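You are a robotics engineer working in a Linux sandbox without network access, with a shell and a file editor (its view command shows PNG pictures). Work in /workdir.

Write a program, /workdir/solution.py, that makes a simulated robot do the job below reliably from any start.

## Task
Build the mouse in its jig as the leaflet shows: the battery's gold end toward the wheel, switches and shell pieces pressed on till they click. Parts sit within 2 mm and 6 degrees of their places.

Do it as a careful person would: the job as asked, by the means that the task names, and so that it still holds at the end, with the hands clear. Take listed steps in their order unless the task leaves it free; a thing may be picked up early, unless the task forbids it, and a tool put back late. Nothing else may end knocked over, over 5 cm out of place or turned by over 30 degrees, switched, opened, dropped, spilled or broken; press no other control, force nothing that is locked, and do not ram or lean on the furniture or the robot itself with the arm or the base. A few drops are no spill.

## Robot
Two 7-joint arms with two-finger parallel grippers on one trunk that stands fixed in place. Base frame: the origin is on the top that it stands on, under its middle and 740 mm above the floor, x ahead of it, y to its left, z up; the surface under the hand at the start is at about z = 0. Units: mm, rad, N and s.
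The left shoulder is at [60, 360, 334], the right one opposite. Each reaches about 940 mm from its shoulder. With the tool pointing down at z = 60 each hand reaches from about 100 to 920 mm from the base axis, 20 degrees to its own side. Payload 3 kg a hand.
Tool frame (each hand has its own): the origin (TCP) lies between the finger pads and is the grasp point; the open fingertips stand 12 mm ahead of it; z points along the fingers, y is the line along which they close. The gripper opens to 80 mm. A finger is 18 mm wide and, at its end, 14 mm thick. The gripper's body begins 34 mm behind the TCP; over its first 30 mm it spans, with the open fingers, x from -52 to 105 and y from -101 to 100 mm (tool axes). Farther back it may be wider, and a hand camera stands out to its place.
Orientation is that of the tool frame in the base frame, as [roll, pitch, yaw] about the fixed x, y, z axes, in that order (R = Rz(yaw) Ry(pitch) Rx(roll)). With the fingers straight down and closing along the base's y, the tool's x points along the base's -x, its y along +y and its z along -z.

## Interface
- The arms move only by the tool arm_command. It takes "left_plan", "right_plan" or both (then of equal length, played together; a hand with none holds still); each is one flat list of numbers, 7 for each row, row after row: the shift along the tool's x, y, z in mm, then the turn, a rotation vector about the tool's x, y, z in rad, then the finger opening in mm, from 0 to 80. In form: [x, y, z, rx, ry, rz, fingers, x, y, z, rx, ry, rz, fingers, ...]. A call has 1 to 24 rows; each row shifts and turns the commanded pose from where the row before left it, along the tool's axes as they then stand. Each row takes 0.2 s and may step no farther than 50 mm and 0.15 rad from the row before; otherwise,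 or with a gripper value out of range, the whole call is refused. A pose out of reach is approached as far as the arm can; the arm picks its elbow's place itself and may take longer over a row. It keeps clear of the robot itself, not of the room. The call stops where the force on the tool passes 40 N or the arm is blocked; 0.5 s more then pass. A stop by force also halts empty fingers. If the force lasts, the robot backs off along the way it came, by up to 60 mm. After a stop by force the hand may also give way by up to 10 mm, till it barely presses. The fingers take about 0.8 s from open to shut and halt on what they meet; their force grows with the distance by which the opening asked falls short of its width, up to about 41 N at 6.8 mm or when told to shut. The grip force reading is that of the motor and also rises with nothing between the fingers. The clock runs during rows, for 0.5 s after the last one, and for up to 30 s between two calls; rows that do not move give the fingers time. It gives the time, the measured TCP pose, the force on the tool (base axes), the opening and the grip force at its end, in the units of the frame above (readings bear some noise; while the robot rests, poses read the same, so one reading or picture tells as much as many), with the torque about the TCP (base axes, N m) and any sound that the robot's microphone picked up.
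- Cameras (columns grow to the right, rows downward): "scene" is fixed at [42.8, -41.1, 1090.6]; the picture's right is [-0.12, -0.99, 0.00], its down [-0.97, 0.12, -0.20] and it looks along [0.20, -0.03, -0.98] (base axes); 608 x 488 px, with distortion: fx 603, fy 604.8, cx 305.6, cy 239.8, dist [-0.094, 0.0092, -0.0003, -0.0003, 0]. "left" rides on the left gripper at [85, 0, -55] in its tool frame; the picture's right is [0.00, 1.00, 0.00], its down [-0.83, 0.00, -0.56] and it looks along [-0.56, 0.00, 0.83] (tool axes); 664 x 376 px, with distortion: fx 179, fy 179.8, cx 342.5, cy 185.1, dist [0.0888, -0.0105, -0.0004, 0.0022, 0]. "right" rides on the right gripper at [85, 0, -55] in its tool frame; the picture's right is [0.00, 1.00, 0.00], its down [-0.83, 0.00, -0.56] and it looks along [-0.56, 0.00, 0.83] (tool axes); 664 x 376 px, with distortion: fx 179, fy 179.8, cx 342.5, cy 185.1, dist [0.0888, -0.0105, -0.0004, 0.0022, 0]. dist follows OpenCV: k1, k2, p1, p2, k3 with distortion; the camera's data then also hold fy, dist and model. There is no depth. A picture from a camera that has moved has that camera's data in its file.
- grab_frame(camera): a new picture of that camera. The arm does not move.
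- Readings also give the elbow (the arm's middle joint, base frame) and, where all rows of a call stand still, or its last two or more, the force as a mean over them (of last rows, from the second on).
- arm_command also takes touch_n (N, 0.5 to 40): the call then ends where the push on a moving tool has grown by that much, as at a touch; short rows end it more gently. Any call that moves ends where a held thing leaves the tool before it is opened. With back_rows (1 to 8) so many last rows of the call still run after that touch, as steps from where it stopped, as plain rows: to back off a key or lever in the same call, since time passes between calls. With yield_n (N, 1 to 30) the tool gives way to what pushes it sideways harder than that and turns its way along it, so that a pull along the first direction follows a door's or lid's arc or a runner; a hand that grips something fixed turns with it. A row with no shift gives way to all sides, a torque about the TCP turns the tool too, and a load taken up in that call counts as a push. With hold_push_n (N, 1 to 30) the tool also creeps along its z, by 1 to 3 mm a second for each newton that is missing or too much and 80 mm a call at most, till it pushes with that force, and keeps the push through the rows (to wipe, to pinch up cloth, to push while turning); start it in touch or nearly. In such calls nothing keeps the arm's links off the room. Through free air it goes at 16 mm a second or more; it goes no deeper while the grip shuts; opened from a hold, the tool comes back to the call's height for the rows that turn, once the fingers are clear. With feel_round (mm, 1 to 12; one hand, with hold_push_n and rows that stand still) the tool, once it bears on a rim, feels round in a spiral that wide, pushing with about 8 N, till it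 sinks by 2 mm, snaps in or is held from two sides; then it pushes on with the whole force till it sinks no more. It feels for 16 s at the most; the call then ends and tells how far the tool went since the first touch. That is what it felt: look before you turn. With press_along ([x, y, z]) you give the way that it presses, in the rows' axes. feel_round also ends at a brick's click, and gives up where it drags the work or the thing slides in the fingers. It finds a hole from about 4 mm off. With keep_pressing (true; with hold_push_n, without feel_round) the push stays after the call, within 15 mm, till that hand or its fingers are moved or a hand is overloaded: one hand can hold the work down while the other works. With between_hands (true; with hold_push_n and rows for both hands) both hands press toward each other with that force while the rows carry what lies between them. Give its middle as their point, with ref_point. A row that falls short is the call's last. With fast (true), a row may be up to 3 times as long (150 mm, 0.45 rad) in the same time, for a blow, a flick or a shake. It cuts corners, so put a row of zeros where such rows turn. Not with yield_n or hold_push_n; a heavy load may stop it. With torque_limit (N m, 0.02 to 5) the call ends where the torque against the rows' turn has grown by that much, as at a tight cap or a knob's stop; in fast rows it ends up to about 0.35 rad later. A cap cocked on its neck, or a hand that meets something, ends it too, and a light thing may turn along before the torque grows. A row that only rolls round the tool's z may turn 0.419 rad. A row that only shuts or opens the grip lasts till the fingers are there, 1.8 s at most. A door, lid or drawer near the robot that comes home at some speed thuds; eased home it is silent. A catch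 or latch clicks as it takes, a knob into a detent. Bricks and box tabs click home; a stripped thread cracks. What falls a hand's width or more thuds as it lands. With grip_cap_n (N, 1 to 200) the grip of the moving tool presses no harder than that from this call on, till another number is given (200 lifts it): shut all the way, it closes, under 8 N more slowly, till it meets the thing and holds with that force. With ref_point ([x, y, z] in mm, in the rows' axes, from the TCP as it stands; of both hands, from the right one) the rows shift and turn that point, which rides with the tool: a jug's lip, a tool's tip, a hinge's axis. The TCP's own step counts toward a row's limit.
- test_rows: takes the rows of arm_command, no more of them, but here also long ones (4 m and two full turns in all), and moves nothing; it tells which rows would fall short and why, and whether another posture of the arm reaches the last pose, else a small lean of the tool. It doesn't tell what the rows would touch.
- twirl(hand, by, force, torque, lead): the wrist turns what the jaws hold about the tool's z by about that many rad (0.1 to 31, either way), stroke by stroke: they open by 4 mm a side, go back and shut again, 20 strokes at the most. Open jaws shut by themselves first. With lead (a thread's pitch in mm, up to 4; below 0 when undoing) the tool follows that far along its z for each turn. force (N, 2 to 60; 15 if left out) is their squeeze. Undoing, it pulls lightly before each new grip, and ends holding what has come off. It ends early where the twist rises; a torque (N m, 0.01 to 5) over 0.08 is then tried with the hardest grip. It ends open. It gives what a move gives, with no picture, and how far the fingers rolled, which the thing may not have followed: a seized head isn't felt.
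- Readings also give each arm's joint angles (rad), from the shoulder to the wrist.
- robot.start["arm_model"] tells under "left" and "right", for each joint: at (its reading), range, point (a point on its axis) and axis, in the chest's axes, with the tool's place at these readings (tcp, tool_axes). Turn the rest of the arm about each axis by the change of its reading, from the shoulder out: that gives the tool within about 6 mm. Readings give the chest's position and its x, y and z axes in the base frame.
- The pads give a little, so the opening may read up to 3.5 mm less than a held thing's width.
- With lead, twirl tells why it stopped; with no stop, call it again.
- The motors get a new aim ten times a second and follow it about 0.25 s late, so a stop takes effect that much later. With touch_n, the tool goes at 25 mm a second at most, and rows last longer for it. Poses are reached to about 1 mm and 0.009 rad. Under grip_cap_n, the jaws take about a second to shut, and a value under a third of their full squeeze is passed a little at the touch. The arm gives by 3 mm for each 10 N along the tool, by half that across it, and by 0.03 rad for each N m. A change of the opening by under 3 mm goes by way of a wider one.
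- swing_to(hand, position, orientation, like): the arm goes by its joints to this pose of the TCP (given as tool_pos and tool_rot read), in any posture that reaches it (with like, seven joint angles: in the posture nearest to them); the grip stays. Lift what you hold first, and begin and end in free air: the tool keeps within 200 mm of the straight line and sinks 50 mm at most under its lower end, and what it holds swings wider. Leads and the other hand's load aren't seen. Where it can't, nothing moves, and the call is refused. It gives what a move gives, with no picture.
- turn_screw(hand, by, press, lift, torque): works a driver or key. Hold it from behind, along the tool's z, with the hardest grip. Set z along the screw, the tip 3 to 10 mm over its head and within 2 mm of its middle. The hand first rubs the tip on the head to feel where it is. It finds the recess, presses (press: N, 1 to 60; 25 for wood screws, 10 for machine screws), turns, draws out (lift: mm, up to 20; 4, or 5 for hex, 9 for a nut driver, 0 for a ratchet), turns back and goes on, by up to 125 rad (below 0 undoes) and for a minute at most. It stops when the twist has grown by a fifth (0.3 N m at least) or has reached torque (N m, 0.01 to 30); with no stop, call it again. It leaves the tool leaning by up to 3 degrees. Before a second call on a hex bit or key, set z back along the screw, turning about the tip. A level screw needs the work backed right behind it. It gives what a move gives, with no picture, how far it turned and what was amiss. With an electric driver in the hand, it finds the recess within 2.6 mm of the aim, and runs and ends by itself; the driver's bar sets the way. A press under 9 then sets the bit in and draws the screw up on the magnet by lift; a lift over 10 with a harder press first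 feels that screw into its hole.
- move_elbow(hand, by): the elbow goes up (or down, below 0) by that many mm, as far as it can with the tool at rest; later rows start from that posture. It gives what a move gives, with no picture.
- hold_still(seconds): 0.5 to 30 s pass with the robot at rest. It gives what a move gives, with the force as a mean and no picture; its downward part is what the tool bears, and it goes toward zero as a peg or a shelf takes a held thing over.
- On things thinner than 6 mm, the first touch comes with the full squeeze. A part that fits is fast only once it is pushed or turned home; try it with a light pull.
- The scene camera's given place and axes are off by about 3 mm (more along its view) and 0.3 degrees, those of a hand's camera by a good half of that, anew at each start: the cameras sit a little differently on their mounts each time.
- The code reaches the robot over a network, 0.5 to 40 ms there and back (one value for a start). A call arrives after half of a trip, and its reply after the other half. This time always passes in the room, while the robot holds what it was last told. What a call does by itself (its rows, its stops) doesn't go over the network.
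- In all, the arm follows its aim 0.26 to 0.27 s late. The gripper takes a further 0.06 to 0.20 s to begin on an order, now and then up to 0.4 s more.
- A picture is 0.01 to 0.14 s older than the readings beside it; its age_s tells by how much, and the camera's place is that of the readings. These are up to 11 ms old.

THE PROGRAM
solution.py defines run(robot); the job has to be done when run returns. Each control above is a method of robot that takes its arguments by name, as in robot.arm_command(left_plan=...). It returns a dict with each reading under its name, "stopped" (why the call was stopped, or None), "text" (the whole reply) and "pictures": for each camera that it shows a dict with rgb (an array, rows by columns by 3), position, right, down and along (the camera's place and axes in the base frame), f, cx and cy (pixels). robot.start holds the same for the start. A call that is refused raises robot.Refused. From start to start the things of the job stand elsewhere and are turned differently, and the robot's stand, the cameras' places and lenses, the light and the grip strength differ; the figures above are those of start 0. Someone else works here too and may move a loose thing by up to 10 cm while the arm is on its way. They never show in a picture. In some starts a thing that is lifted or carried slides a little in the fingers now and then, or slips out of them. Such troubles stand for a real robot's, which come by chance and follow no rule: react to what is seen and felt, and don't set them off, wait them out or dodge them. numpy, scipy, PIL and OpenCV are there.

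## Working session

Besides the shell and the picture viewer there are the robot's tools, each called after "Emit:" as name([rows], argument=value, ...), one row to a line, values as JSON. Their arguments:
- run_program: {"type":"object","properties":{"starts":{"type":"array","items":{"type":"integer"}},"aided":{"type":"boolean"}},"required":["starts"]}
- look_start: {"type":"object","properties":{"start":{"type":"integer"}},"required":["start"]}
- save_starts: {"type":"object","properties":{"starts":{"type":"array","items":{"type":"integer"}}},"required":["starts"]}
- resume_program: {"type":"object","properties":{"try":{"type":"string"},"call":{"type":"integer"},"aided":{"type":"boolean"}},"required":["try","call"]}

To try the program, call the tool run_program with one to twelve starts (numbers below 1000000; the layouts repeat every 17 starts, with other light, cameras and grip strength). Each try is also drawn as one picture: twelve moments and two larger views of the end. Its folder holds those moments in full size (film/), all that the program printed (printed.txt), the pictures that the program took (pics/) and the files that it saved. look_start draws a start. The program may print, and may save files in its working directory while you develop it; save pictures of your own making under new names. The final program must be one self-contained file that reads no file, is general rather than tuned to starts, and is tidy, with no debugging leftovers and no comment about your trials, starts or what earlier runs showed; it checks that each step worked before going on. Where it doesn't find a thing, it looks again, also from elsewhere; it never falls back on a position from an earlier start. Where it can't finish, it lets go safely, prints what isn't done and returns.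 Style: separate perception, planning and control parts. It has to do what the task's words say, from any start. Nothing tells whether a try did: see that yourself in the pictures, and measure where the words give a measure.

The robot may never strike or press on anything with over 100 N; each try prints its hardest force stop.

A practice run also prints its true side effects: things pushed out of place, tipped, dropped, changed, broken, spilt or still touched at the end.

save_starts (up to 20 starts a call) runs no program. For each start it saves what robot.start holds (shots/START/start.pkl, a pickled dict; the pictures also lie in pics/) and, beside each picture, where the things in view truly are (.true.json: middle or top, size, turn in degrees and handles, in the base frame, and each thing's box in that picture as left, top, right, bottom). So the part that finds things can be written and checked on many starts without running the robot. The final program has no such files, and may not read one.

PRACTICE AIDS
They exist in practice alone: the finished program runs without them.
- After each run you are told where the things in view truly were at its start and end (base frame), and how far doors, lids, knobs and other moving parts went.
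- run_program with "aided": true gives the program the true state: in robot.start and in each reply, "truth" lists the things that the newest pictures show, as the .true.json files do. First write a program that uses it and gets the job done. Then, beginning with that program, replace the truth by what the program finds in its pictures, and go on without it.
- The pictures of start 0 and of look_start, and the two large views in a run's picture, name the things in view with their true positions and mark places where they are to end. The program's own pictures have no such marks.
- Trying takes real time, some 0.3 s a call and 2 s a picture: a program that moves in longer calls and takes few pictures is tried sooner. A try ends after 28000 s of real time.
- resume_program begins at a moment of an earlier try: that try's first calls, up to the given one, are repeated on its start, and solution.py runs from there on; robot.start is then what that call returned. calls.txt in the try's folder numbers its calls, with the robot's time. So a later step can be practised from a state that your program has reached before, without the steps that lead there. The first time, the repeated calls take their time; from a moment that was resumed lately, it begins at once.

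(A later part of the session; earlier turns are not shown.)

```bash
cd /workdir && cat src/44_plan.py src/17_hand.py
```

```text
CARRY_HEIGHT = 110.0
RELEASE = 4.0
STAND_OFF = 80.0
PASSING_COST = 2.0
DEAD_END = 12.0


@dataclass(eq=False)
class Approach:
    """How an arm comes to a tool pose: it swings to the start of `path`, then goes straight along it."""
    arm: object
    postures: np.ndarray
    path: list
    cost: float
    width: float = 0.0
    opening: float = 0.0
    grasp: np.ndarray = None
    lift: np.ndarray = None
    makeshift: bool = False


def backed(tool, distance):
    return shifted(tool, -distance * tool[:3, 2])


def raised(tool, height=CARRY_HEIGHT):
    return shifted(tool, Z * max(height - tool[2, 3], 0))


def way_to_grasp(tool):
    """Comes down from the middle of the table, where there is most room."""
    return [shifted(raised(backed(tool, 35)), X * np.clip(300 - tool[0, 3], -20, 70)), backed(tool, 35), tool]


def levelled(tools):
    """The tool poses, each tipped by a few degrees about the fingertips so that these come evenly near the ground."""
    across, along = (np.arctan2(tools[:, 2, i], -tools[:, 2, 2]) for i in (1, 0))
    twists = np.outer(np.clip(across, -0.15, 0.15), X) - np.outer(along * (np.abs(along) < 0.14), Y)
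    return tools @ np.array([turned_about(np.eye(4), twist, 0.8 * TIP * Z) for twist in twists]).reshape(-1, 4, 4)


def squared(kind, held):
    """A part's pose in the tool frame once the pads have turned it flat against themselves."""
    spans = unit([(held @ twin)[:3, :3] @ hold.span for twin in kind.symmetries for hold in kind.holds])
    span = spans[np.abs(spans[:, 1]).argmax()]
    return turned_about(held, np.cross(span * np.sign(span[1]), Y), 0.8 * TIP * Z) if abs(span[1]) > 0.98 else held


def way_to_seat(tool):
    return [raised(tool), shifted(tool, 30 * Z), tool]


def leaning(tools):
    return 2.5 * (1 + tools[..., 2, 2])


def cheapest(options):
    best = min(options, key=lambda option: option.cost, default=None)
    return best if best and np.isfinite(best.cost) else None


def least(costs, count):
    order = np.argsort(costs)[:count]
    return order[np.isfinite(costs[order])]


def camera_tools(target, distance, directions, prices):
    """Tool poses whose camera sees the target from the given directions, and their costs."""
    cameras = np.array([pose(tool_axes(-d, np.cross(d, Z)), target + distance * d) for d in directions])
    aims = np.array([pose(turn(X * up) @ turn(Y * aside)) for up, aside in ((-0.3, 0), (-0.3, 0.55), (-0.3, -0.55), (0.05, 0), (-0.5, 0))])
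    tools = cameras[:, None, None] @ np.array(spins(Z, 12))[:, None] @ aims @ inverse(CAMERA_MOUNT)
    return tools.reshape(-1, 4, 4), (np.repeat(prices, 12)[:, None] + (0, 0.1, 0.1, 0.15, 0.3)).ravel()


class Hole:
    """Where a seat may lie round its expected place, given where the part has failed to go in."""

    def __init__(self, axes, doubt):
        self.places = lattice(0.1, *doubt, 0) @ axes.T
        self.belief = (1 + np.square(self.places).sum(1) / 0.5) ** -2.5
        self.overlap = np.exp(-np.square(self.places[:, None] - self.places).sum(-1) / 0.2)

    def likeliest(self):
        return self.places[(self.overlap @ self.belief).argmax()]

    def missed(self, place):
        self.belief *= 1 - 0.9 * np.exp(-np.square(self.places - place)[:, :2].sum(1) / 0.15)


class Planner:
    """Chooses grasps, passes between the hands, and places to look from."""

    def __init__(self, bench, arms):
        self.bench, self.arms = bench, arms
        self.random = np.random.default_rng(1)
        self.seat_grasps = functools.cache(self.seat_grasps)

    @staticmethod
    def approaches(arm, paths, costs, others=None):
        if not len(paths):
            return []
        postures, strains = arm.reach.postures([path[::-1] for path in paths], others, arm.joints)
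        return [Approach(arm, track[::-1], path, cost + strain)
                for track, path, cost, strain in zip(postures, paths, costs, strains)]

    def hand_clearance(self, tools):
        """How far the hand stays from the room and from a safe height over all loose parts."""
        balls = apply_each(tools, HAND_BALLS[:, :3])
        return (np.minimum(self.bench.room.distance(balls), balls[..., 2] - LOOSE_TOP) - HAND_BALLS[:, 3]).min(1)

    def seat_grasps(self, step):
        """For each arm, the grasps with which it can set the part in its place."""
        grasps, twins = grasps_of(step.kind), np.array(step.kind.symmetries)
        tools = (self.bench.goal(step, step.drop) @ twins[:, None] @ grasps.poses).reshape(-1, 4, 4)
        number = np.tile(np.arange(len(grasps.costs)), len(twins))
        costs = self.bench.crowding(tools, grasps.widths[number] + RELEASE, self.bench.loose)
        costs += grasps.costs[number] + leaning(tools)
        chosen, result = least(costs, 160 if step.kind in STEMMED else 90), {}
        for arm in self.arms:
            best = np.full(len(grasps.costs), np.inf)
            options = self.approaches(arm, [way_to_seat(tool) for tool in tools[chosen]], costs[chosen])
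            np.minimum.at(best, number[chosen], [option.cost for option in options])
            result[arm] = Grasps(grasps.poses, grasps.widths, best)
        return result

    def pick_options(self, grasps, without):
        """Of the grasps on a loose part (tool poses here), those with room: their numbers, openings and costs."""
        narrow = self.bench.crowding(grasps.poses, grasps.widths + RELEASE, without) + 0.4
        free = np.flatnonzero(np.isfinite(narrow))
        grasps, narrow = grasps[free], narrow[free]
        wide = self.bench.crowding(grasps.poses, grasps.widths + 2 * RELEASE, without)
        return free, grasps.widths + RELEASE * (1 + (wide < narrow)), np.minimum(wide, narrow) + grasps.costs + 0.6 * leaning(grasps.poses)

    def picks(self, arm, find, grasps, openings, costs):
        """The best of the options that the arm can come to, as a list of one or none."""
        tools, costs = grasps.poses, costs + arm.reach.awkwardness(grasps.poses)
        order, best = least(costs, 600), []
        for chosen in np.split(order, range(40, len(order), 40)):
            if best and best[0].cost < costs[chosen[0]] + 0.8:
                break
            for distance in (5, 11, 20):
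                chosen = chosen[np.isfinite(self.bench.crowding(tools[chosen] @ pose(None, -distance * Z), openings[chosen], [find]))]
            found = self.approaches(arm, [way_to_grasp(tool) for tool in tools[chosen]], costs[chosen])
            for approach, i in sorted(zip(found, chosen), key=lambda pair: pair[0].cost):
                if approach.cost < (best[0].cost if best else np.inf) and self.bench.way_is_clear(*approach.path[::-1]):
                    approach.width, approach.opening, approach.lift = grasps.widths[i], openings[i], shifted(tools[i], 18 * Z)
                    if not self.bench.way_is_clear(tools[i], approach.lift, approach.path[0]):
                        approach.lift = approach.path[1]
                    best = [approach]
        return best

    def pick(self, find, step):
        """The best way to pick a part up so that it can be seated, at once or by the other hand."""
        grasps, twins, seats = grasps_of(find.kind), np.array(find.kind.symmetries), self.seat_grasps(step)
        tools = (find.pose @ twins[:, None] @ grasps.poses).reshape(-1, 4, 4)
        downward = np.flatnonzero(tools[:, 2, 2] < -0.5)
        number = downward % len(grasps.costs)
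        options = Grasps(levelled(tools[downward]), grasps.widths[number], grasps.costs[number])
        free, openings, costs = self.pick_options(options, [find])
        options, number = options[free], number[free]
        found = [pick for arm in self.arms for pick in self.picks(arm, find, options, openings, costs + seats[arm].costs[number])]
        if not found or cheapest(found).cost > 5:
            for arm in self.arms:
                onward = np.full(len(grasps.costs), DEAD_END)
                for i in list(dict.fromkeys(number[least(costs + arm.reach.awkwardness(options.poses), len(costs))]))[:260]:
                    onward[i] = self.takings(arm, grasps.poses[i], grasps.widths[i], step).costs.min(initial=DEAD_END)
                found += self.picks(arm, find, options, openings, costs + PASSING_COST + onward[number])
        return cheapest(found)

    def makeshift_pick(self, find):
        """Any way to get hold of a part that lies awkwardly, good enough to carry it to a free spot."""
        skin = apply(find.pose, find.kind.shape.skin)
        tools = np.tile(pose(None, (*find.centre[:2], skin[:, 2].max() + 8)), (12000, 1, 1))
        angles = self.random.uniform((-np.pi, -0.8, -0.45), (np.pi, 0.8, 0.45), (len(tools), 3))
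        tools[:, :3, :3] = Rotation.from_euler("ZYX", angles).as_matrix() @ DOWN
        tools = tools[self.bench.ground_gap(apply_each(tools, BODY_MARKS)).min(1) > -0.5 * find.kind.shape.radius]
        if not len(tools):
            return None
        tools = self.random.choice(tools, 40000)
        spots = self.random.uniform((-8, 0, 5), (8, 0, 11), (len(tools), 3))
        tools[:, :3, 3] = self.random.choice(skin, len(tools)) - np.einsum("nij,nj->ni", tools[:, :3, :3], spots)
        options = makeshift_grasps(find, tools[apply_each(tools, FINGER_MARKS)[..., 2].min(1) > skin[:, 2].min() - 1])
        free, openings, costs = self.pick_options(options, [])
        best = cheapest([pick for arm in self.arms for pick in self.picks(arm, find, options[free], openings, costs)])
        return best and replace(best, makeshift=True)

    def takings(self, giver, grasp, width, step):
        """The grasps with which the other hand can take a held part over and then seat it."""
        seats, twins = self.seat_grasps(step)[giver.other], np.array(step.kind.symmetries)
        seats = seats[least(seats.costs, max(8, 130 // len(twins)))]
        poses = (twins[:, None] @ seats.poses).reshape(-1, 4, 4)
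        widths, costs = np.tile(seats.widths, len(twins)), np.tile(seats.costs, len(twins))
        for taken in np.unique(widths):
            fingers, rest = gaps_between_hands(inverse(grasp) @ poses[widths == taken], width + RELEASE, taken + 1.5 * RELEASE)
            costs[widths == taken] += crowding(fingers - 0.4, rest) + 3 * ramp(rest, 12, 4) + ramp(fingers, 2.5, 1)
        return Grasps(poses, widths, costs)

    def seating(self, arm, step):
        """How the arm brings a part that it holds to where it may be let go."""
        goal = self.bench.goal(step, step.drop)
        tools = goal @ np.array(step.kind.symmetries) @ inverse(arm.held.pose)
        costs = self.bench.crowding(tools, arm.width + RELEASE + 1, slack=1.2) + leaning(tools)
        chosen = least(costs, 12)
        return cheapest(self.approaches(arm, [way_to_seat(tool) for tool in tools[chosen]], costs[chosen]))

    def pressing(self, step):
        """How to bring a shut hand's tips onto a part, right over its foot."""
        goal = self.bench.goal(step)
        skin, foot = apply(goal, step.kind.shape.skin), apply(goal, step.foot)
        tools, costs = [], []
        for spin, shift in itertools.product(spins(Z, 4), lattice(1.5, 15, 15, 0)):
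            tool = pose((goal @ spin)[:3, :3] @ DOWN, foot + shift)
            local = apply(inverse(tool), skin)
            under = np.flatnonzero((np.abs(local[:, :2]) < (8, 14)).all(1))
            if len(under):
                first = skin[under[local[under, 2] < local[under, 2].min() + 0.4]]
                tools.append(tool @ pose(None, Z * (local[under, 2].min() - TIP)))
                costs.append(0.3 * np.linalg.norm((first.mean(0) - foot)[:2]) + 0.03 * np.linalg.norm(shift))
        tools = np.array(tools)
        costs = costs + self.bench.crowding(tools, 0, slack=0.7)
        chosen = least(costs, 20)
        return cheapest([option for arm in self.arms for option in self.approaches(
            arm, [way_to_seat(tool) for tool in tools[chosen]], costs[chosen] + 0.001 * np.linalg.norm(foot - arm.pose[:3, 3]))])

    def laying(self, arm, step=None):
        """How to lay a held part on a free spot of the board: as it now hangs, or as suits the step best."""
        kind, spot, found = arm.held.kind, self.bench.free_spot(), []
        ups = [(arm.pose @ arm.held.pose)[2, :3], -arm.held.pose[2, :3]]
        rests = kind.rests + kind.shape.rests[:4] + [Z] * (kind not in STEMMED)
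        for up in rests + ups if step else ups:
            parts = np.array([lying(kind, up, heading, spot) for heading in np.arange(24) * np.pi / 12])
            twins = (parts[:, None] @ np.array(kind.symmetries)).reshape(-1, 4, 4)
            tools = pose(None, Z) @ twins @ inverse(arm.held.pose)
            drops = np.maximum(-self.bench.finger_height(tools, arm.width + RELEASE), 0)
            tools[:, 2, 3] += drops
            costs = self.bench.crowding(tools, arm.width + RELEASE, slack=0.7) + 0.5 * leaning(tools) + drops
            chosen = least(costs, 30)
            lay = cheapest(self.approaches(arm, [way_to_seat(tool) for tool in tools[chosen]], costs[chosen]))
            if lay and step:
                at_rest = not any(up is other for other in ups)
                pick = at_rest and self.pick(Find(kind, shifted(lay.path[-1], -Z) @ arm.held.pose), step)
                lay.cost += (pick.cost if pick else DEAD_END) + self.random.uniform(0, 1)
            found += [lay] if lay else []
        return cheapest(found) if step else next(iter(found), None)

    def rendezvous(self, holder, guest_tool):
        """Approaches that bring the holder's hand, and the other hand to a pose in its tool frame, together."""
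        own = np.tile(np.eye(4), (4000, 1, 1))
        own[:, :3, :3] = Rotation.random(len(own), self.random).as_matrix()
        places = self.random.uniform((70, 20, 75), (130, 140, 160), (len(own), 3))
        places[::2, 0] *= -1
        own[:, :3, 3] = apply(self.bench.jig, places)
        tools, costs = {holder: own, holder.other: own @ guest_tool}, 0.006 * places[:, 2]
        for arm, tool in tools.items():
            room = np.minimum(self.hand_clearance(tool), self.hand_clearance(tool @ pose(None, -STAND_OFF * Z)))
            easy = unit((0.25, -np.sign(arm.kin.shoulder[1]), -1))
            costs += np.where(room > 15, 1 - tool[:, :3, 2] @ easy, np.inf)
        chosen = least(costs, 40)
        pairs = zip(*(self.approaches(arm, [[backed(t, STAND_OFF), backed(t, 40), t] for t in tool[chosen]], costs[chosen] / 4)
                      for arm, tool in tools.items()))
        for hold, visit in sorted(pairs, key=lambda pair: pair[0].cost + pair[1].cost):
            if hold.cost + visit.cost < 4 and all(
                    a.arm.reach.clearance(a.postures, b.arm.kin.balls(b.postures[-1])[0], hand=False).min() > 0
                    for a, b in ((hold, visit), (visit, hold))):
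                return hold, visit
        return None

    def meeting(self, giver, step):
        """Where the hands meet to pass a part on: the giver's approach and the taker's, or None."""
        takings = self.takings(giver, inverse(giver.held.pose), giver.width, step)
        for i in least(takings.costs, 6):
            pair = self.rendezvous(giver, giver.held.pose @ takings.poses[i])
            if pair:
                take = pair[1]
                take.width, take.opening, take.grasp = takings.widths[i], takings.widths[i] + 1.5 * RELEASE, takings.poses[i]
                return pair
        return None

    def inspection(self, holder, cameras):
        """How to show a held part to the other hand from a side that the given cameras (tool frame) do not see it from.

        Gives the holder's approach and the viewer's, or None.
        """
        held, shape = holder.held, holder.held.kind.shape
        rays = apply(held.pose, thinned(shape.skin, shape.radius / 3))[:, None, None] + ASPECTS[:, None] * np.geomspace(2, 100, 14)[:, None]
        hidden = np.any([box_distance(rays, *box) < 0 for box in hand_boxes(holder.width + 1)], axis=(0, 3)).mean(0)
        breadth = np.abs(ASPECTS @ held.pose[:3, :3] @ shape.normals.T) @ shape.areas
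        repeated = sum(ramp(np.abs(ASPECTS @ unit(camera - held.centre)), 0.4, 1) for camera in cameras)
        prices = 3 * hidden + 3 * repeated - 2 * breadth / breadth.max()
        tools, costs = camera_tools(held.centre, 78 + shape.radius, ASPECTS, prices)
        chosen = least(costs + np.square(tools[:, 2, 2] + 0.2), 600)
        gaps = gaps_between_hands(tools[chosen], holder.width, holder.other.width)
        for i in chosen[np.minimum(*gaps) > 18][:40:5]:
            pair = self.rendezvous(holder, tools[i])
            if pair:
                return pair
        return None

    def viewpoint(self, target, distance, merit):
        """How to bring a camera to look at the target; `merit` gives a cost for each direction from the target."""
        directions = ASPECTS[ASPECTS[:, 2] > 0.25]
        tools, costs = map(np.concatenate, zip(*(camera_tools(target, distance + further, directions, merit(directions) + further / 70)
                                                 for further in (0, 35, 80))))
        costs = np.where(self.hand_clearance(tools) > 14, costs + 0.2 * leaning(tools), np.inf)
        costs += np.exp(-(self.bench.room.distance(apply_each(tools, HAND_BALLS[:, :3])) - HAND_BALLS[:, 3]).min(1) / 25)
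        found = []
        for arm in self.arms:
            own = costs + 0.1 * np.linalg.norm(turn_vector(tools[:, :3, :3] @ arm.pose[:3, :3].T), axis=1)
            own += 0.001 * np.linalg.norm(target - arm.pose[:3, 3])
            chosen = least(own, 2500)
            for batch in (chosen[:16], chosen[16:200:4], chosen[200:900:10], chosen[900::20]):
                if len(batch) and not (found and cheapest(found).cost < own[batch[0]] + 0.5):
                    options = self.approaches(arm, [[tool] for tool in tools[batch]], own[batch])
                    found += [option for option in options if np.isfinite(option.cost)]
        return cheapest(found)
TIP = 12.0
CAMERA_MOUNT = pose(tool_axes((-0.5608, 0, 0.828), -X), (85, 0, -55))
FINGER_BOXES = np.array([((-9, 0, -6), (9, 14, TIP)), ((-10, 8, -14), (10, 20, -6)), ((-10.5, 11, -37), (10.5, 26, -14))])
BODY_BOXES = np.array([((-22, -103, -70), (22, 103, -35)), ((-32, -103, -104), (32, 103, -70)),
                       ((-52, -22, -78), (-20, 22, -37)), ((-20, -90, -158), (20, 90, -100)),
                       ((-45, -20, -230), (45, 20, -100)), ((-36, -40, -230), (36, 40, -100)),
                       ((20, -14, -90), (100, 14, -66)), ((73, -17, -75), (100, 17, -47)), ((85, -17, -88), (114, 17, -56))], float)
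CAMERA_BOXES = 3


def hand_boxes(opening):
    fingers = FINGER_BOXES + Y * opening / 2
    return np.sort(np.concatenate([fingers, fingers * (1, -1, 1), BODY_BOXES]), 1)


def hand_shape(opening):
    return Shape([block(*(low + high)[:2] / 2, *(high - low)[:2], low[2], high[2], GREY)
                  for low, high in hand_boxes(opening)[:-CAMERA_BOXES]])


def box_marks(boxes, spacing):
    """Points over the faces of the boxes, at most this far apart."""
    marks = []
    for low, high in boxes:
        points = np.array(list(itertools.product(*map(np.linspace, low, high, np.ceil((high - low) / spacing).astype(int) + 1))))
        marks.append(points[box_distance(points, low, high) > -1e-6])
    marks = np.concatenate(marks)
    return marks[np.all([box_distance(marks, *box) > -1 for box in boxes], 0)]


FINGER_MARKS = box_marks(hand_boxes(0.01)[:2 * len(FINGER_BOXES):len(FINGER_BOXES)], (18, 14, 2))
BODY_MARKS = box_marks(BODY_BOXES, (300, 70, 300))
BODY_SKIN = box_marks(BODY_BOXES, 10)
```

```bash
cd /workdir && cat src/24_fit.py src/26_survey.py
```

```text
def sphere_points(count):
    z = np.linspace(1, -1, 2 * count + 1)[1::2]
    angles = np.arange(count) * np.pi * (3 - np.sqrt(5))
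    return np.c_[np.sqrt(1 - z * z) * np.cos(angles), np.sqrt(1 - z * z) * np.sin(angles), z]


ASPECTS = sphere_points(260)
EDGE_DIRECTIONS = 16
CHANCE = 0.08


@functools.cache
def template(shape, aspect, count=72):
    """Points spread over the edges that show from one side, the edges' directions there, and their length."""
    side = ASPECTS[aspect]
    lens = Lens(shape.centre + 115 * side, shape.centre, 1.2 * shape.radius + 2, 3.0, np.cross(side, Z + 0.01))
    outline = lens.outline(shape, np.eye(4))
    total = np.cumsum(outline.lengths * np.where(outline.crease, 0.4, 1))
    chosen = np.searchsorted(total, (np.arange(count) + 0.5) * total[-1] / count)
    tangents = unit(np.diff(shape.vertices[outline.ends[chosen]], axis=1)[:, 0])
    sense = ((tangents @ lens.pose[:3, :2])[:, ::-1] * (1, -1) * outline.across[chosen]).sum(1)
    return outline.points[chosen], tangents * np.where(sense < 0, -1, 1)[:, None], total[-1]


def edge_maps(view, kind, slack):
    """For each outward direction, how well an edge of the part would suit each pixel."""
    angles = np.arange(EDGE_DIRECTIONS) * 2 * np.pi / EDGE_DIRECTIONS
    likeness, (gx, gy), maps = view.likeness(kind), view.gradient, []
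    disc = cv2.getStructuringElement(cv2.MORPH_ELLIPSE, (2 * max(1, round(slack * view.scale)) + 1,) * 2)
    for c, s in zip(np.cos(angles).tolist(), np.sin(angles).tolist()):
        strength, parallel = edge_measures(gx, gy, c, s)
        inside = cv2.warpAffine(likeness, np.array([(1, 0, c * view.inset), (0, 1, s * view.inset)]), likeness.shape)
        merit = cv2.blur(cv2.dilate(strength * parallel * inside, disc), (3, 3))
        maps.append(np.where(view.blind, 2 * CHANCE, merit))
    return np.array(maps, np.float32)


def search(kind, views, poses, shifts, slack, keep):
    """The few best among all the poses, each tried with all the shifts."""
    shape, poses = kind.shape, np.asarray(poses)
    centres = poses[:, :3, :3] @ shape.centre + poses[:, :3, 3]
    scores = np.zeros((len(poses), len(shifts)), np.float32)
    for view in views:
        offsets = np.round(view.project(centres.mean(0) + shifts) - view.project(centres.mean(0))).astype(np.int32)
        border = int(np.abs(offsets).max()) + 1
        maps = np.pad(edge_maps(view, kind, slack), ((0, 0), (border, border), (border, border)), constant_values=CHANCE)
        size = maps.shape[1]
        aspects = (np.einsum("ni,nij->nj", view.pose[:3, 3] - centres, poses[:, :3, :3]) @ ASPECTS.T).argmax(1)
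        for aspect in np.unique(aspects):
            points, tangents, length = template(shape, aspect)
            group = np.flatnonzero(aspects == aspect)
            pixels, further = (view.project(apply_each(poses[group], p)) for p in (points, points + 0.1 * tangents))
            outward = np.arctan2(*np.moveaxis((further - pixels) * (-1, 1), -1, 0))
            layers = np.round(outward * EDGE_DIRECTIONS / (2 * np.pi)).astype(int) % EDGE_DIRECTIONS
            places = (np.clip(np.round(pixels), 0, view.size - 1).astype(int) + border) @ (1, size) + layers * size ** 2
            for i, place in zip(group, places):
                scores[i] += length * (maps.take(place[:, None] + offsets @ (1, size)).mean(0) - 2 * CHANCE)
    found = []
    for i in np.argsort(-scores.max(1))[:12 * keep]:
        at = shifted(poses[i], shifts[scores[i].argmax()])
        if len(found) < keep and not any(mismatch(kind, at, other) < 2.5 * slack for other in found):
            found.append(at)
    return found


def twin_nearest(kind, at, target):
    """Of the poses that look like `at`, the one nearest to the target."""
    twins = at @ np.array(kind.symmetries)
    at = twins[np.einsum("nij,ij->n", twins[:, :3, :3], target[:3, :3]).argmax()]
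    if kind.round_about is not None:
        at = at @ pose(turn(kind.round_about * turn_vector(at[:3, :3].T @ target[:3, :3])))
    return at


def mismatch(kind, a, b):
    """How far apart the part's farthest points are in two poses."""
    vertices = kind.shape.vertices
    return np.linalg.norm(apply(twin_nearest(kind, a, b), vertices) - apply(b, vertices), axis=1).max()


LOOSE = np.array([5, 5, 5, 0.3, 0.3, 0.3])
TIGHT = LOOSE / 25
RESTING = LOOSE * (1, 1, 0.04, 0.01, 0.01, 1)


def refine(shape, views, at, reaches=(1.5, 1.0, 0.7, 0.5, 0.5), leeway=LOOSE, expected=None):
    """Moves the pose till the shape's edges lie on those in the views; `leeway` ties it to the expected pose."""
    expected = at if expected is None else expected
    for reach in reaches:
        centre = apply(at, shape.centre)
        stiffness = np.diag(0.05 / np.square(leeway))
        pull = stiffness @ np.r_[apply(expected, shape.centre) - centre, difference(expected, at)[1]]
        for view in views:
            outline = view.outline(shape, at)
            if not len(outline.points):
                continue
            misses, weights = view.match(outline, reach)
            weights = weights / (1 + (misses / (0.4 * reach)) ** 2) * min(view.sharpness / 2, 1) ** 2
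            points = apply(at, outline.points)
            local = apply(inverse(view.pose), points)
            normals = np.c_[outline.across, -(outline.across * local[:, :2]).sum(1) / local[:, 2]]
            normals = normals * (view.focal / view.scale / local[:, 2:]) @ view.pose[:3, :3].T
            jacobian = np.c_[normals, np.cross(points - centre, normals)]
            stiffness += jacobian.T @ (jacobian * weights[:, None])
            pull += jacobian.T @ (weights * misses)
        step = np.linalg.solve(stiffness, pull)
        at = shifted(turned_about(at, step[3:], centre), step[:3])
    return at


@dataclass(eq=False)
class Find:
    """A part's pose as seen. `evidence` grows with the length of edge it explains; `quality` is near 1 for a true one."""
    kind: Kind
    pose: np.ndarray
    evidence: float = 0.0
    quality: float = 0.0
    sure: bool = False
    steady: bool = False
    misses: int = 0

    @property
    def centre(self):
        return apply(self.pose, self.kind.shape.centre)

    @property
    def marks(self):
        return apply(self.pose, thinned(self.kind.shape.skin, self.kind.shape.radius / 1.5))


def drift(a, b, camera):
    """How far apart two finds of one part look to a camera."""
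    rays = [unit(apply(find.pose, find.kind.shape.vertices) - camera[:3, 3]) for find in (a, b)]
    return np.linalg.norm(rays[0] - rays[1], axis=1).mean() * np.linalg.norm(a.centre - camera[:3, 3])


def judge(kind, views, at):
    evidence = length = 0
    for view in views:
        outline = view.outline(kind.shape, at)
        if not len(outline.points):
            continue
        likeness = view.likeness(kind)
        strength, parallel = view.edge_strength(outline, np.array([-0.25, 0, 0.25]))
        inside = lookup(likeness, outline.pixels - outline.across * view.inset)
        weights = outline.lengths * np.where(outline.crease, 0.4, 1) * lookup(view.seen, outline.pixels)
        evidence += weights @ ((strength * parallel).max(1) * inside - CHANCE)
        colours = np.r_[kind.shape.colours, -1][outline.faces]
        for colour in np.unique(kind.shape.colours):
            body = cv2.erode(np.float32(colours == colour), np.ones((5, 5))) * view.seen
            evidence -= 0.1 * (1 - kind.mirrors) ** 2 * (body * (1 - view.resemblance(colour))).sum() / view.scale ** 2
        length += weights.sum()
    return Find(kind, at, evidence / len(views), evidence / (length + 10) / kind.clarity)


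def best_fit(kind, views, guesses, leeway=LOOSE, expected=None):
    finds = [judge(kind, views, refine(kind.shape, views, at, (1.6, 1.0, 0.7), leeway)) for at in guesses]
    finds = sorted(finds, key=lambda find: -find.evidence)[:2]
    finds = [judge(kind, views, refine(kind.shape, views, find.pose, (1.0, 0.7, 0.5, 0.5), leeway, expected))
             for find in finds]
    return max(finds, key=lambda find: find.evidence)


def views_of(pictures, centre, radius, holder=None, things=()):
    """Views of a point, given in the base frame or in the holder's tool frame, with what hides it."""
    views = []
    for picture in pictures:
        frame = picture.hands[holder][1] if holder else np.eye(4)
        view = View(picture, centre, radius, frame)
        for shape, at in [*((hand_shape(opening), at) for opening, at in picture.hands.values()), *things]:
            view.hide_behind(shape, inverse(frame) @ at)
        views.append(view)
    return views


def lattice(step, *reaches):
    """Points within an ellipsoid round the origin."""
    axes = [np.arange(-int(reach / step), int(reach / step) + 1) * step for reach in reaches]
    points = np.stack(np.meshgrid(*axes), -1).reshape(-1, 3)
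    return points[np.linalg.norm(points / np.maximum(reaches, 1e-6), axis=1) < 1.05]


def distinct_ups(kind, ups):
    """Leaves out the directions that the part's symmetry makes alike."""
    kept = []
    for up in ups:
        if kind.round_about is not None:
            along = up @ kind.round_about
            up = along * kind.round_about + np.sqrt(max(1 - along ** 2, 0)) * (X if kind.round_about[2] else Z)
        if all((np.array(kind.symmetries)[:, :3, :3] @ up @ other).max() < 0.99 for other in kept):
            kept.append(up)
    return kept


def lying(kind, up, heading, ground):
    """The pose in which the part rests over a point on the ground, with its direction `up` pointing up."""
    rotation = turn(Z * heading) @ tool_axes(up, Y if abs(up[1]) < 0.9 else X).T
    lowest = (kind.shape.vertices @ up).min()
    return pose(rotation, ground - rotation @ kind.shape.centre * (1, 1, 0) - lowest * Z)


def find_lying(kind, pictures, ground, reach, things, any_way=False):
    """The part's pose near a point on the ground: at rest there, or else leaning in any way."""
    views = views_of(pictures, ground + Z * 0.45 * kind.shape.radius, 1.25 * kind.shape.radius + reach, things=things)
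    slack = max(0.6, kind.shape.radius / 25)
    ups = distinct_ups(kind, ASPECTS if any_way else kind.rests + kind.shape.rests)
    poses = [lying(kind, up, heading, ground) for up in ups for heading in np.arange(0, 2 * np.pi, np.pi / 20)]
    shifts = lattice(1.6 * slack, reach, reach, 0)
    if any_way:
        shifts = lattice(2 * slack, reach, reach, 9)
        shifts = shifts[shifts[:, 2] > -3]
    return best_fit(kind, views, search(kind, views, poses, shifts, slack, 14 if any_way else 6),
                    LOOSE if any_way else LOOSE * (1, 1, 0.1, 0.3, 0.3, 1))


def find_near(kind, pictures, expected, things, holder=None, reach=(4, 4, 4), sway=(0.2, 0.2, 0.2), leeway=LOOSE,
              fine=False):
    """The part's pose near the expected one, in the base frame or in the holder's tool frame."""
    centre = apply(expected, kind.shape.centre)
    views = views_of(pictures, centre, 1.15 * kind.shape.radius + max(reach), holder, things)
    slack, twist_step = (0.7, 0.015) if fine else (max(0.6, kind.shape.radius / 30), 0.1)
    poses = [turned_about(expected, twist, centre) for twist in lattice(twist_step, *sway)]
    guesses = search(kind, views, poses, lattice(1.6 * slack, *reach), slack, 4)
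    find = best_fit(kind, views, [expected] + guesses, leeway, expected)
    find.pose = twin_nearest(kind, find.pose, expected)
    return find
SHADE = 0.25
TABLE_EDGE = -55.0


def find_jig(picture):
    """The rough pose of the dark oval base on the brown board, or None."""
    grid = flat_grid((400, 0, -BOARD_LOW[2]), 450, 700, 0.5)
    rgb, seen = picture.sample(grid)
    tone = tones(cv2.GaussianBlur(rgb, (0, 0), 1)) - picture.cast
    dark, brown = (resemblance(tone, colour) * seen for colour in (DARK, BROWN))
    best = 0, None, None
    for heading in np.arange(0, np.pi, np.pi / 36):
        radius = np.linalg.norm(flat_grid(0, 90, 90, 0.5) @ turn(Z * heading) / (29, 57, 1), axis=2)
        inside, ring = np.float32(radius < 1), np.float32(np.abs(radius - 1.3) < 0.2)
        score = cv2.filter2D(dark, -1, inside / inside.sum()) * cv2.filter2D(brown, -1, ring / ring.sum()) ** 2
        if score.max() > best[0]:
            best = score.max(), grid.reshape(-1, 3)[score.argmax()], heading
    score, middle, heading = best
    if score < 0.55:
        return None
    jigs = [pose(turn(Z * (heading + flip + more)), middle) for flip in (0, np.pi) for more in np.arange(-20, 21) / 100]
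    points, votes = grid[::2, ::2, :], ((brown - 0.3) * seen)[::2, ::2]
    return max(jigs, key=lambda jig: votes[box_distance(apply(inverse(jig), points - Z), BOARD_LOW, BOARD_HIGH) < 0].sum())


def running_median(image, seen, length=25, step=6):
    """The median of what is seen over a long stretch of each row."""
    coarse, hidden = image[:, step // 2::step], ~seen[:, step // 2::step, None]
    coarse = np.where(hidden, np.float32(hidden.cumsum(1) % 2 * 18 - 9), coarse)
    return np.repeat(ndimage.median_filter(coarse, (1, length, 1), mode="mirror"), step, 1)


def oddness(tone, ground, seen):
    """How much the tones stand out from those of the ground; soft shadows and the ground's own edges count for little."""
    lowest, highest = cv2.erode(ground, disc(2)), cv2.dilate(ground, disc(2))
    change = tone - np.clip(tone, lowest, highest)
    change *= seen[..., None] & (np.abs(change) < 5)
    light, tint = change[..., 0], np.linalg.norm(change[..., 1:], axis=-1)
    sharp = np.sqrt(cv2.GaussianBlur(np.square(light - cv2.GaussianBlur(light, (0, 0), 2.5)), (0, 0), 1.2))
    even = cv2.dilate((highest - lowest)[..., 0], disc(2)) < 0.3
    return np.maximum(np.hypot(light - np.clip(light, -SHADE, 0), 2.5 * tint), np.minimum(3.5 * sharp, 0.25) * even)


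def disc(radius):
    return cv2.getStructuringElement(cv2.MORPH_ELLIPSE, (2 * radius + 1,) * 2)


def crosses_boxes(start, ends, boxes):
    """Whether the straight ways from one point to many pass through any of the boxes."""
    shares = (boxes - start) / (ends - start + 1e-9)[..., None, None, :]
    return (np.maximum(shares.min(-2).max(-1), 0) < np.minimum(shares.max(-2).min(-1), 1)).any(-1)


def usual_weight(kind):
    """How much such a part usually stands out, summed over its area."""
    return 1.2 * kind.shape.radius ** 1.7


def has_colours(picture, place, kind):
    view = View(picture, place, 13)
    return np.max([view.resemblance(colour) for colour in kind.colours], 0).sum() / view.scale ** 2 > 0.35 * usual_weight(kind)


def merit(find):
    return find.evidence * (1 - 0.4 / find.quality) if find else 0


@dataclass(eq=False)
class Spot:
    """A patch that stands out from the ground: its points on the map, their tones, and how much each stands out."""
    camera: np.ndarray
    points: np.ndarray
    tones: np.ndarray
    weights: np.ndarray

    @property
    def weight(self):
        return self.weights.sum()

    def distance(self, point):
        return min(np.linalg.norm(self.points - point, axis=1).min(), np.linalg.norm(self.points.mean(0) - point))

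    def share_of(self, kind):
        return self.weights * np.maximum(np.max([resemblance(self.tones, c) for c in kind.colours], 0), 0.6 * (kind is WEIGHT))

    def promise(self, kind):
        """From 0 to 1: whether enough of the patch, and not far too much, has the colours of such a part."""
        usual = usual_weight(kind)
        return min(self.share_of(kind).sum() / usual, 1) * min(6 * usual / self.weight, 1) ** 0.3

    def place(self, kind, level):
        """Where on the ground such a part would lie."""
        weights = self.share_of(kind) + 1e-6
        some = self.points[::1 + len(self.points) // 200]
        near = np.linalg.norm(some[:, None] - self.points, axis=2) < 1.5 * kind.shape.radius
        middle = np.average(self.points, 0, weights * near[(near @ weights).argmax()])
        middle += (self.camera - middle) * (level + 0.4 * kind.shape.radius - middle[2]) / (self.camera[2] - middle[2])
        return np.r_[middle[:2], level]


class GroundMap:
    """A picture laid flat at the board's height, a millimetre to the pixel, with what stands out in it."""

    def __init__(self, picture, bench):
        self.bench, self.camera = bench, picture.pose[:3, 3]
        half = 6 * int(0.24 * self.camera[2])
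        self.frame = bench.jig @ pose(None, (apply(inverse(bench.jig), self.camera) - half) * (1, 1, 0))
        self.grid = apply(self.frame, np.dstack([*np.meshgrid(*[np.arange(2 * half)] * 2), np.zeros((2 * half,) * 2)]))
        rgb, seen = picture.sample(self.grid)
        coarse = self.grid[3::6, 3::6]
        rays = coarse[:, :, None] + (self.camera - coarse)[:, :, None] * np.linspace(-0.06, 0.9, 13)[:, None]
        hidden = (bench.room.distance(rays) < 5).any(2) | (coarse[..., 0] < TABLE_EDGE)
        for opening, at in picture.hands.values():
            boxes = hand_boxes(opening)[:-CAMERA_BOXES] + np.array([(-2,), (2,)])
            hidden |= crosses_boxes(apply(inverse(at), self.camera), apply(inverse(at), coarse), boxes)
        seen &= cv2.resize(np.float32(hidden), seen.shape) < 0.3
        self.tone = tones(cv2.GaussianBlur(rgb, (0, 0), 0.7)) - picture.cast
        bare = seen & ~self.covered(bench.things(), 0)
        grounds = running_median(self.tone, bare), running_median(self.tone.swapaxes(0, 1), bare.T).swapaxes(0, 1)
        self.oddness = np.minimum(*(oddness(self.tone, ground, seen) for ground in grounds))
        self.seen = seen & (unit(self.camera - self.grid)[..., 2] > 0.57)

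    def pixels(self, points):
        flat = self.camera + (points - self.camera) * (self.camera[2] - self.frame[2, 3]) / (self.camera[2] - points[..., 2:])
        return tuple(np.clip(np.round(apply(inverse(self.frame), flat)[..., 1::-1]), 0, len(self.grid) - 1).astype(int).T)

    def covered(self, things, margin):
        mask = np.zeros(self.grid.shape[:2], np.uint8)
        for shape, at in things:
            mask[self.pixels(apply(at, shape.skin))] = 1
        return cv2.dilate(mask, disc(1 + margin)) > 0

    def shows(self, points, margin=10):
        return cv2.erode(np.uint8(self.seen), disc(margin))[self.pixels(points)] > 0

    def spots(self):
        """The patches that none of the known things explains."""
        oddness = self.oddness * (self.seen & ~self.covered(self.bench.things(), 3))
        mask = cv2.morphologyEx(np.uint8(oddness > 0.16), cv2.MORPH_OPEN, np.ones((2, 2)))
        labels, found = ndimage.label(cv2.dilate(mask, disc(2)))[0] * mask, []
        for pixels in ndimage.value_indices(labels, ignore_value=0).values():
            points = self.grid[pixels]
            at_corner = (np.abs(apply(inverse(self.bench.jig), points.mean(0)) - (BOARD_LOW, BOARD_HIGH)).min(0) < 20).all()
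            found.append(Spot(self.camera, points, self.tone[pixels], np.minimum(oddness[pixels] - 0.12, 0.6) / (1 + 9 * at_corner)))
        return [spot for spot in found if spot.weight > 7]

    def spot_at(self, place):
        """The strongest spot close to a place, or None."""
        middle = self.grid[self.pixels(place)]
        near = [spot for spot in self.spots() if spot.distance(middle) < 25]
        return max(near, key=lambda spot: spot.weight, default=None)

    def accounts_for(self, find, spot):
        """Whether the part, lying as found, would make the spot or a fair share of it."""
        made = spot.weights @ self.covered([(find.kind.shape, find.pose)], 2)[self.pixels(spot.points)]
        return made > 0.3 * min(spot.weight, usual_weight(find.kind))

    def identify(self, spot, pictures, kinds, sought, any_way):
        """The part that best explains a spot in pictures from several sides, or None. The sought kind may be fainter."""
        finds = []
        for kind in (kind for kind in kinds if spot.promise(kind) > (0.1 if any_way else 0.04)):
            reach = 8 + 0.5 * kind.shape.radius
            around = spot.place(kind, self.frame[2, 3]) + lattice(reach, reach, reach, 0)
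            for level in np.unique(self.bench.level(around).round(1))[:1 if any_way else 2]:
                finds.append(find_lying(kind, pictures, spot.place(kind, level), reach, self.bench.scenery(), any_way))
        finds = [find for find in finds if find.quality > 0.4 and self.accounts_for(find, spot) and self.bench.is_possible(find)]
        finds = [find for find in finds if find.quality > 0.7 or merit(find) > (3 if find.kind is sought else 10)]
        return max(finds, key=lambda find: merit(find) * (1.3 if find.kind is sought else 1), default=None)


class Hunt:
    """The state of one search over the table: what has been seen and which places have been examined."""

    def __init__(self, bench, start, half_width, reach):
        self.bench, self.start = bench, start
        points = apply(bench.jig, flat_grid((0, -50, 0), half_width, 280, 0.05).reshape(-1, 3))
        points[:, 2] = bench.level(points)
        points = points[np.linalg.norm(points - start, axis=1) < reach]
        self.unseen = points[(points[:, 0] > -10) & (bench.room.distance(points + 5 * Z) > 5)]
        self.maps, self.examined = [], []

    def add(self, ground, target):
        self.maps.append(ground)
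        self.unseen = self.unseen[~ground.shows(self.unseen)]
        self.give_up(target)

    def give_up(self, target):
        self.unseen = self.unseen[np.linalg.norm(self.unseen - target, axis=1) > 50]

    def next_target(self):
        """Where a picture would show most of what is unseen, preferably near the start; None when all is seen."""
        if len(self.unseen) < 5:
            return None
        gain = cKDTree(self.unseen).query_ball_point(self.unseen, 110, return_length=True)
        return self.unseen[(gain / (80 + np.linalg.norm(self.unseen - self.start, axis=1))).argmax()]

    def best_lead(self, kinds):
        """How promising (0 to 2) the best spot not yet examined is for these kinds, and its place."""
        leads = [(min(spot.weight / 60, 1) + max(map(spot.promise, kinds)), spot) for ground in self.maps for spot in ground.spots()
                 if all(spot.distance(ground.grid[ground.pixels(place)]) > 10 for place in self.examined)]
        if not leads:
            return 0, None
        value, spot = max(leads, key=lambda lead: lead[0] + 1e-5 * lead[1].weight)
        kind = max(KINDS, key=lambda kind: spot.promise(kind) * kind.shape.radius)
        return value, spot.place(kind, self.bench.level(spot.points.mean(0))) + 0.4 * kind.shape.radius * Z
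```

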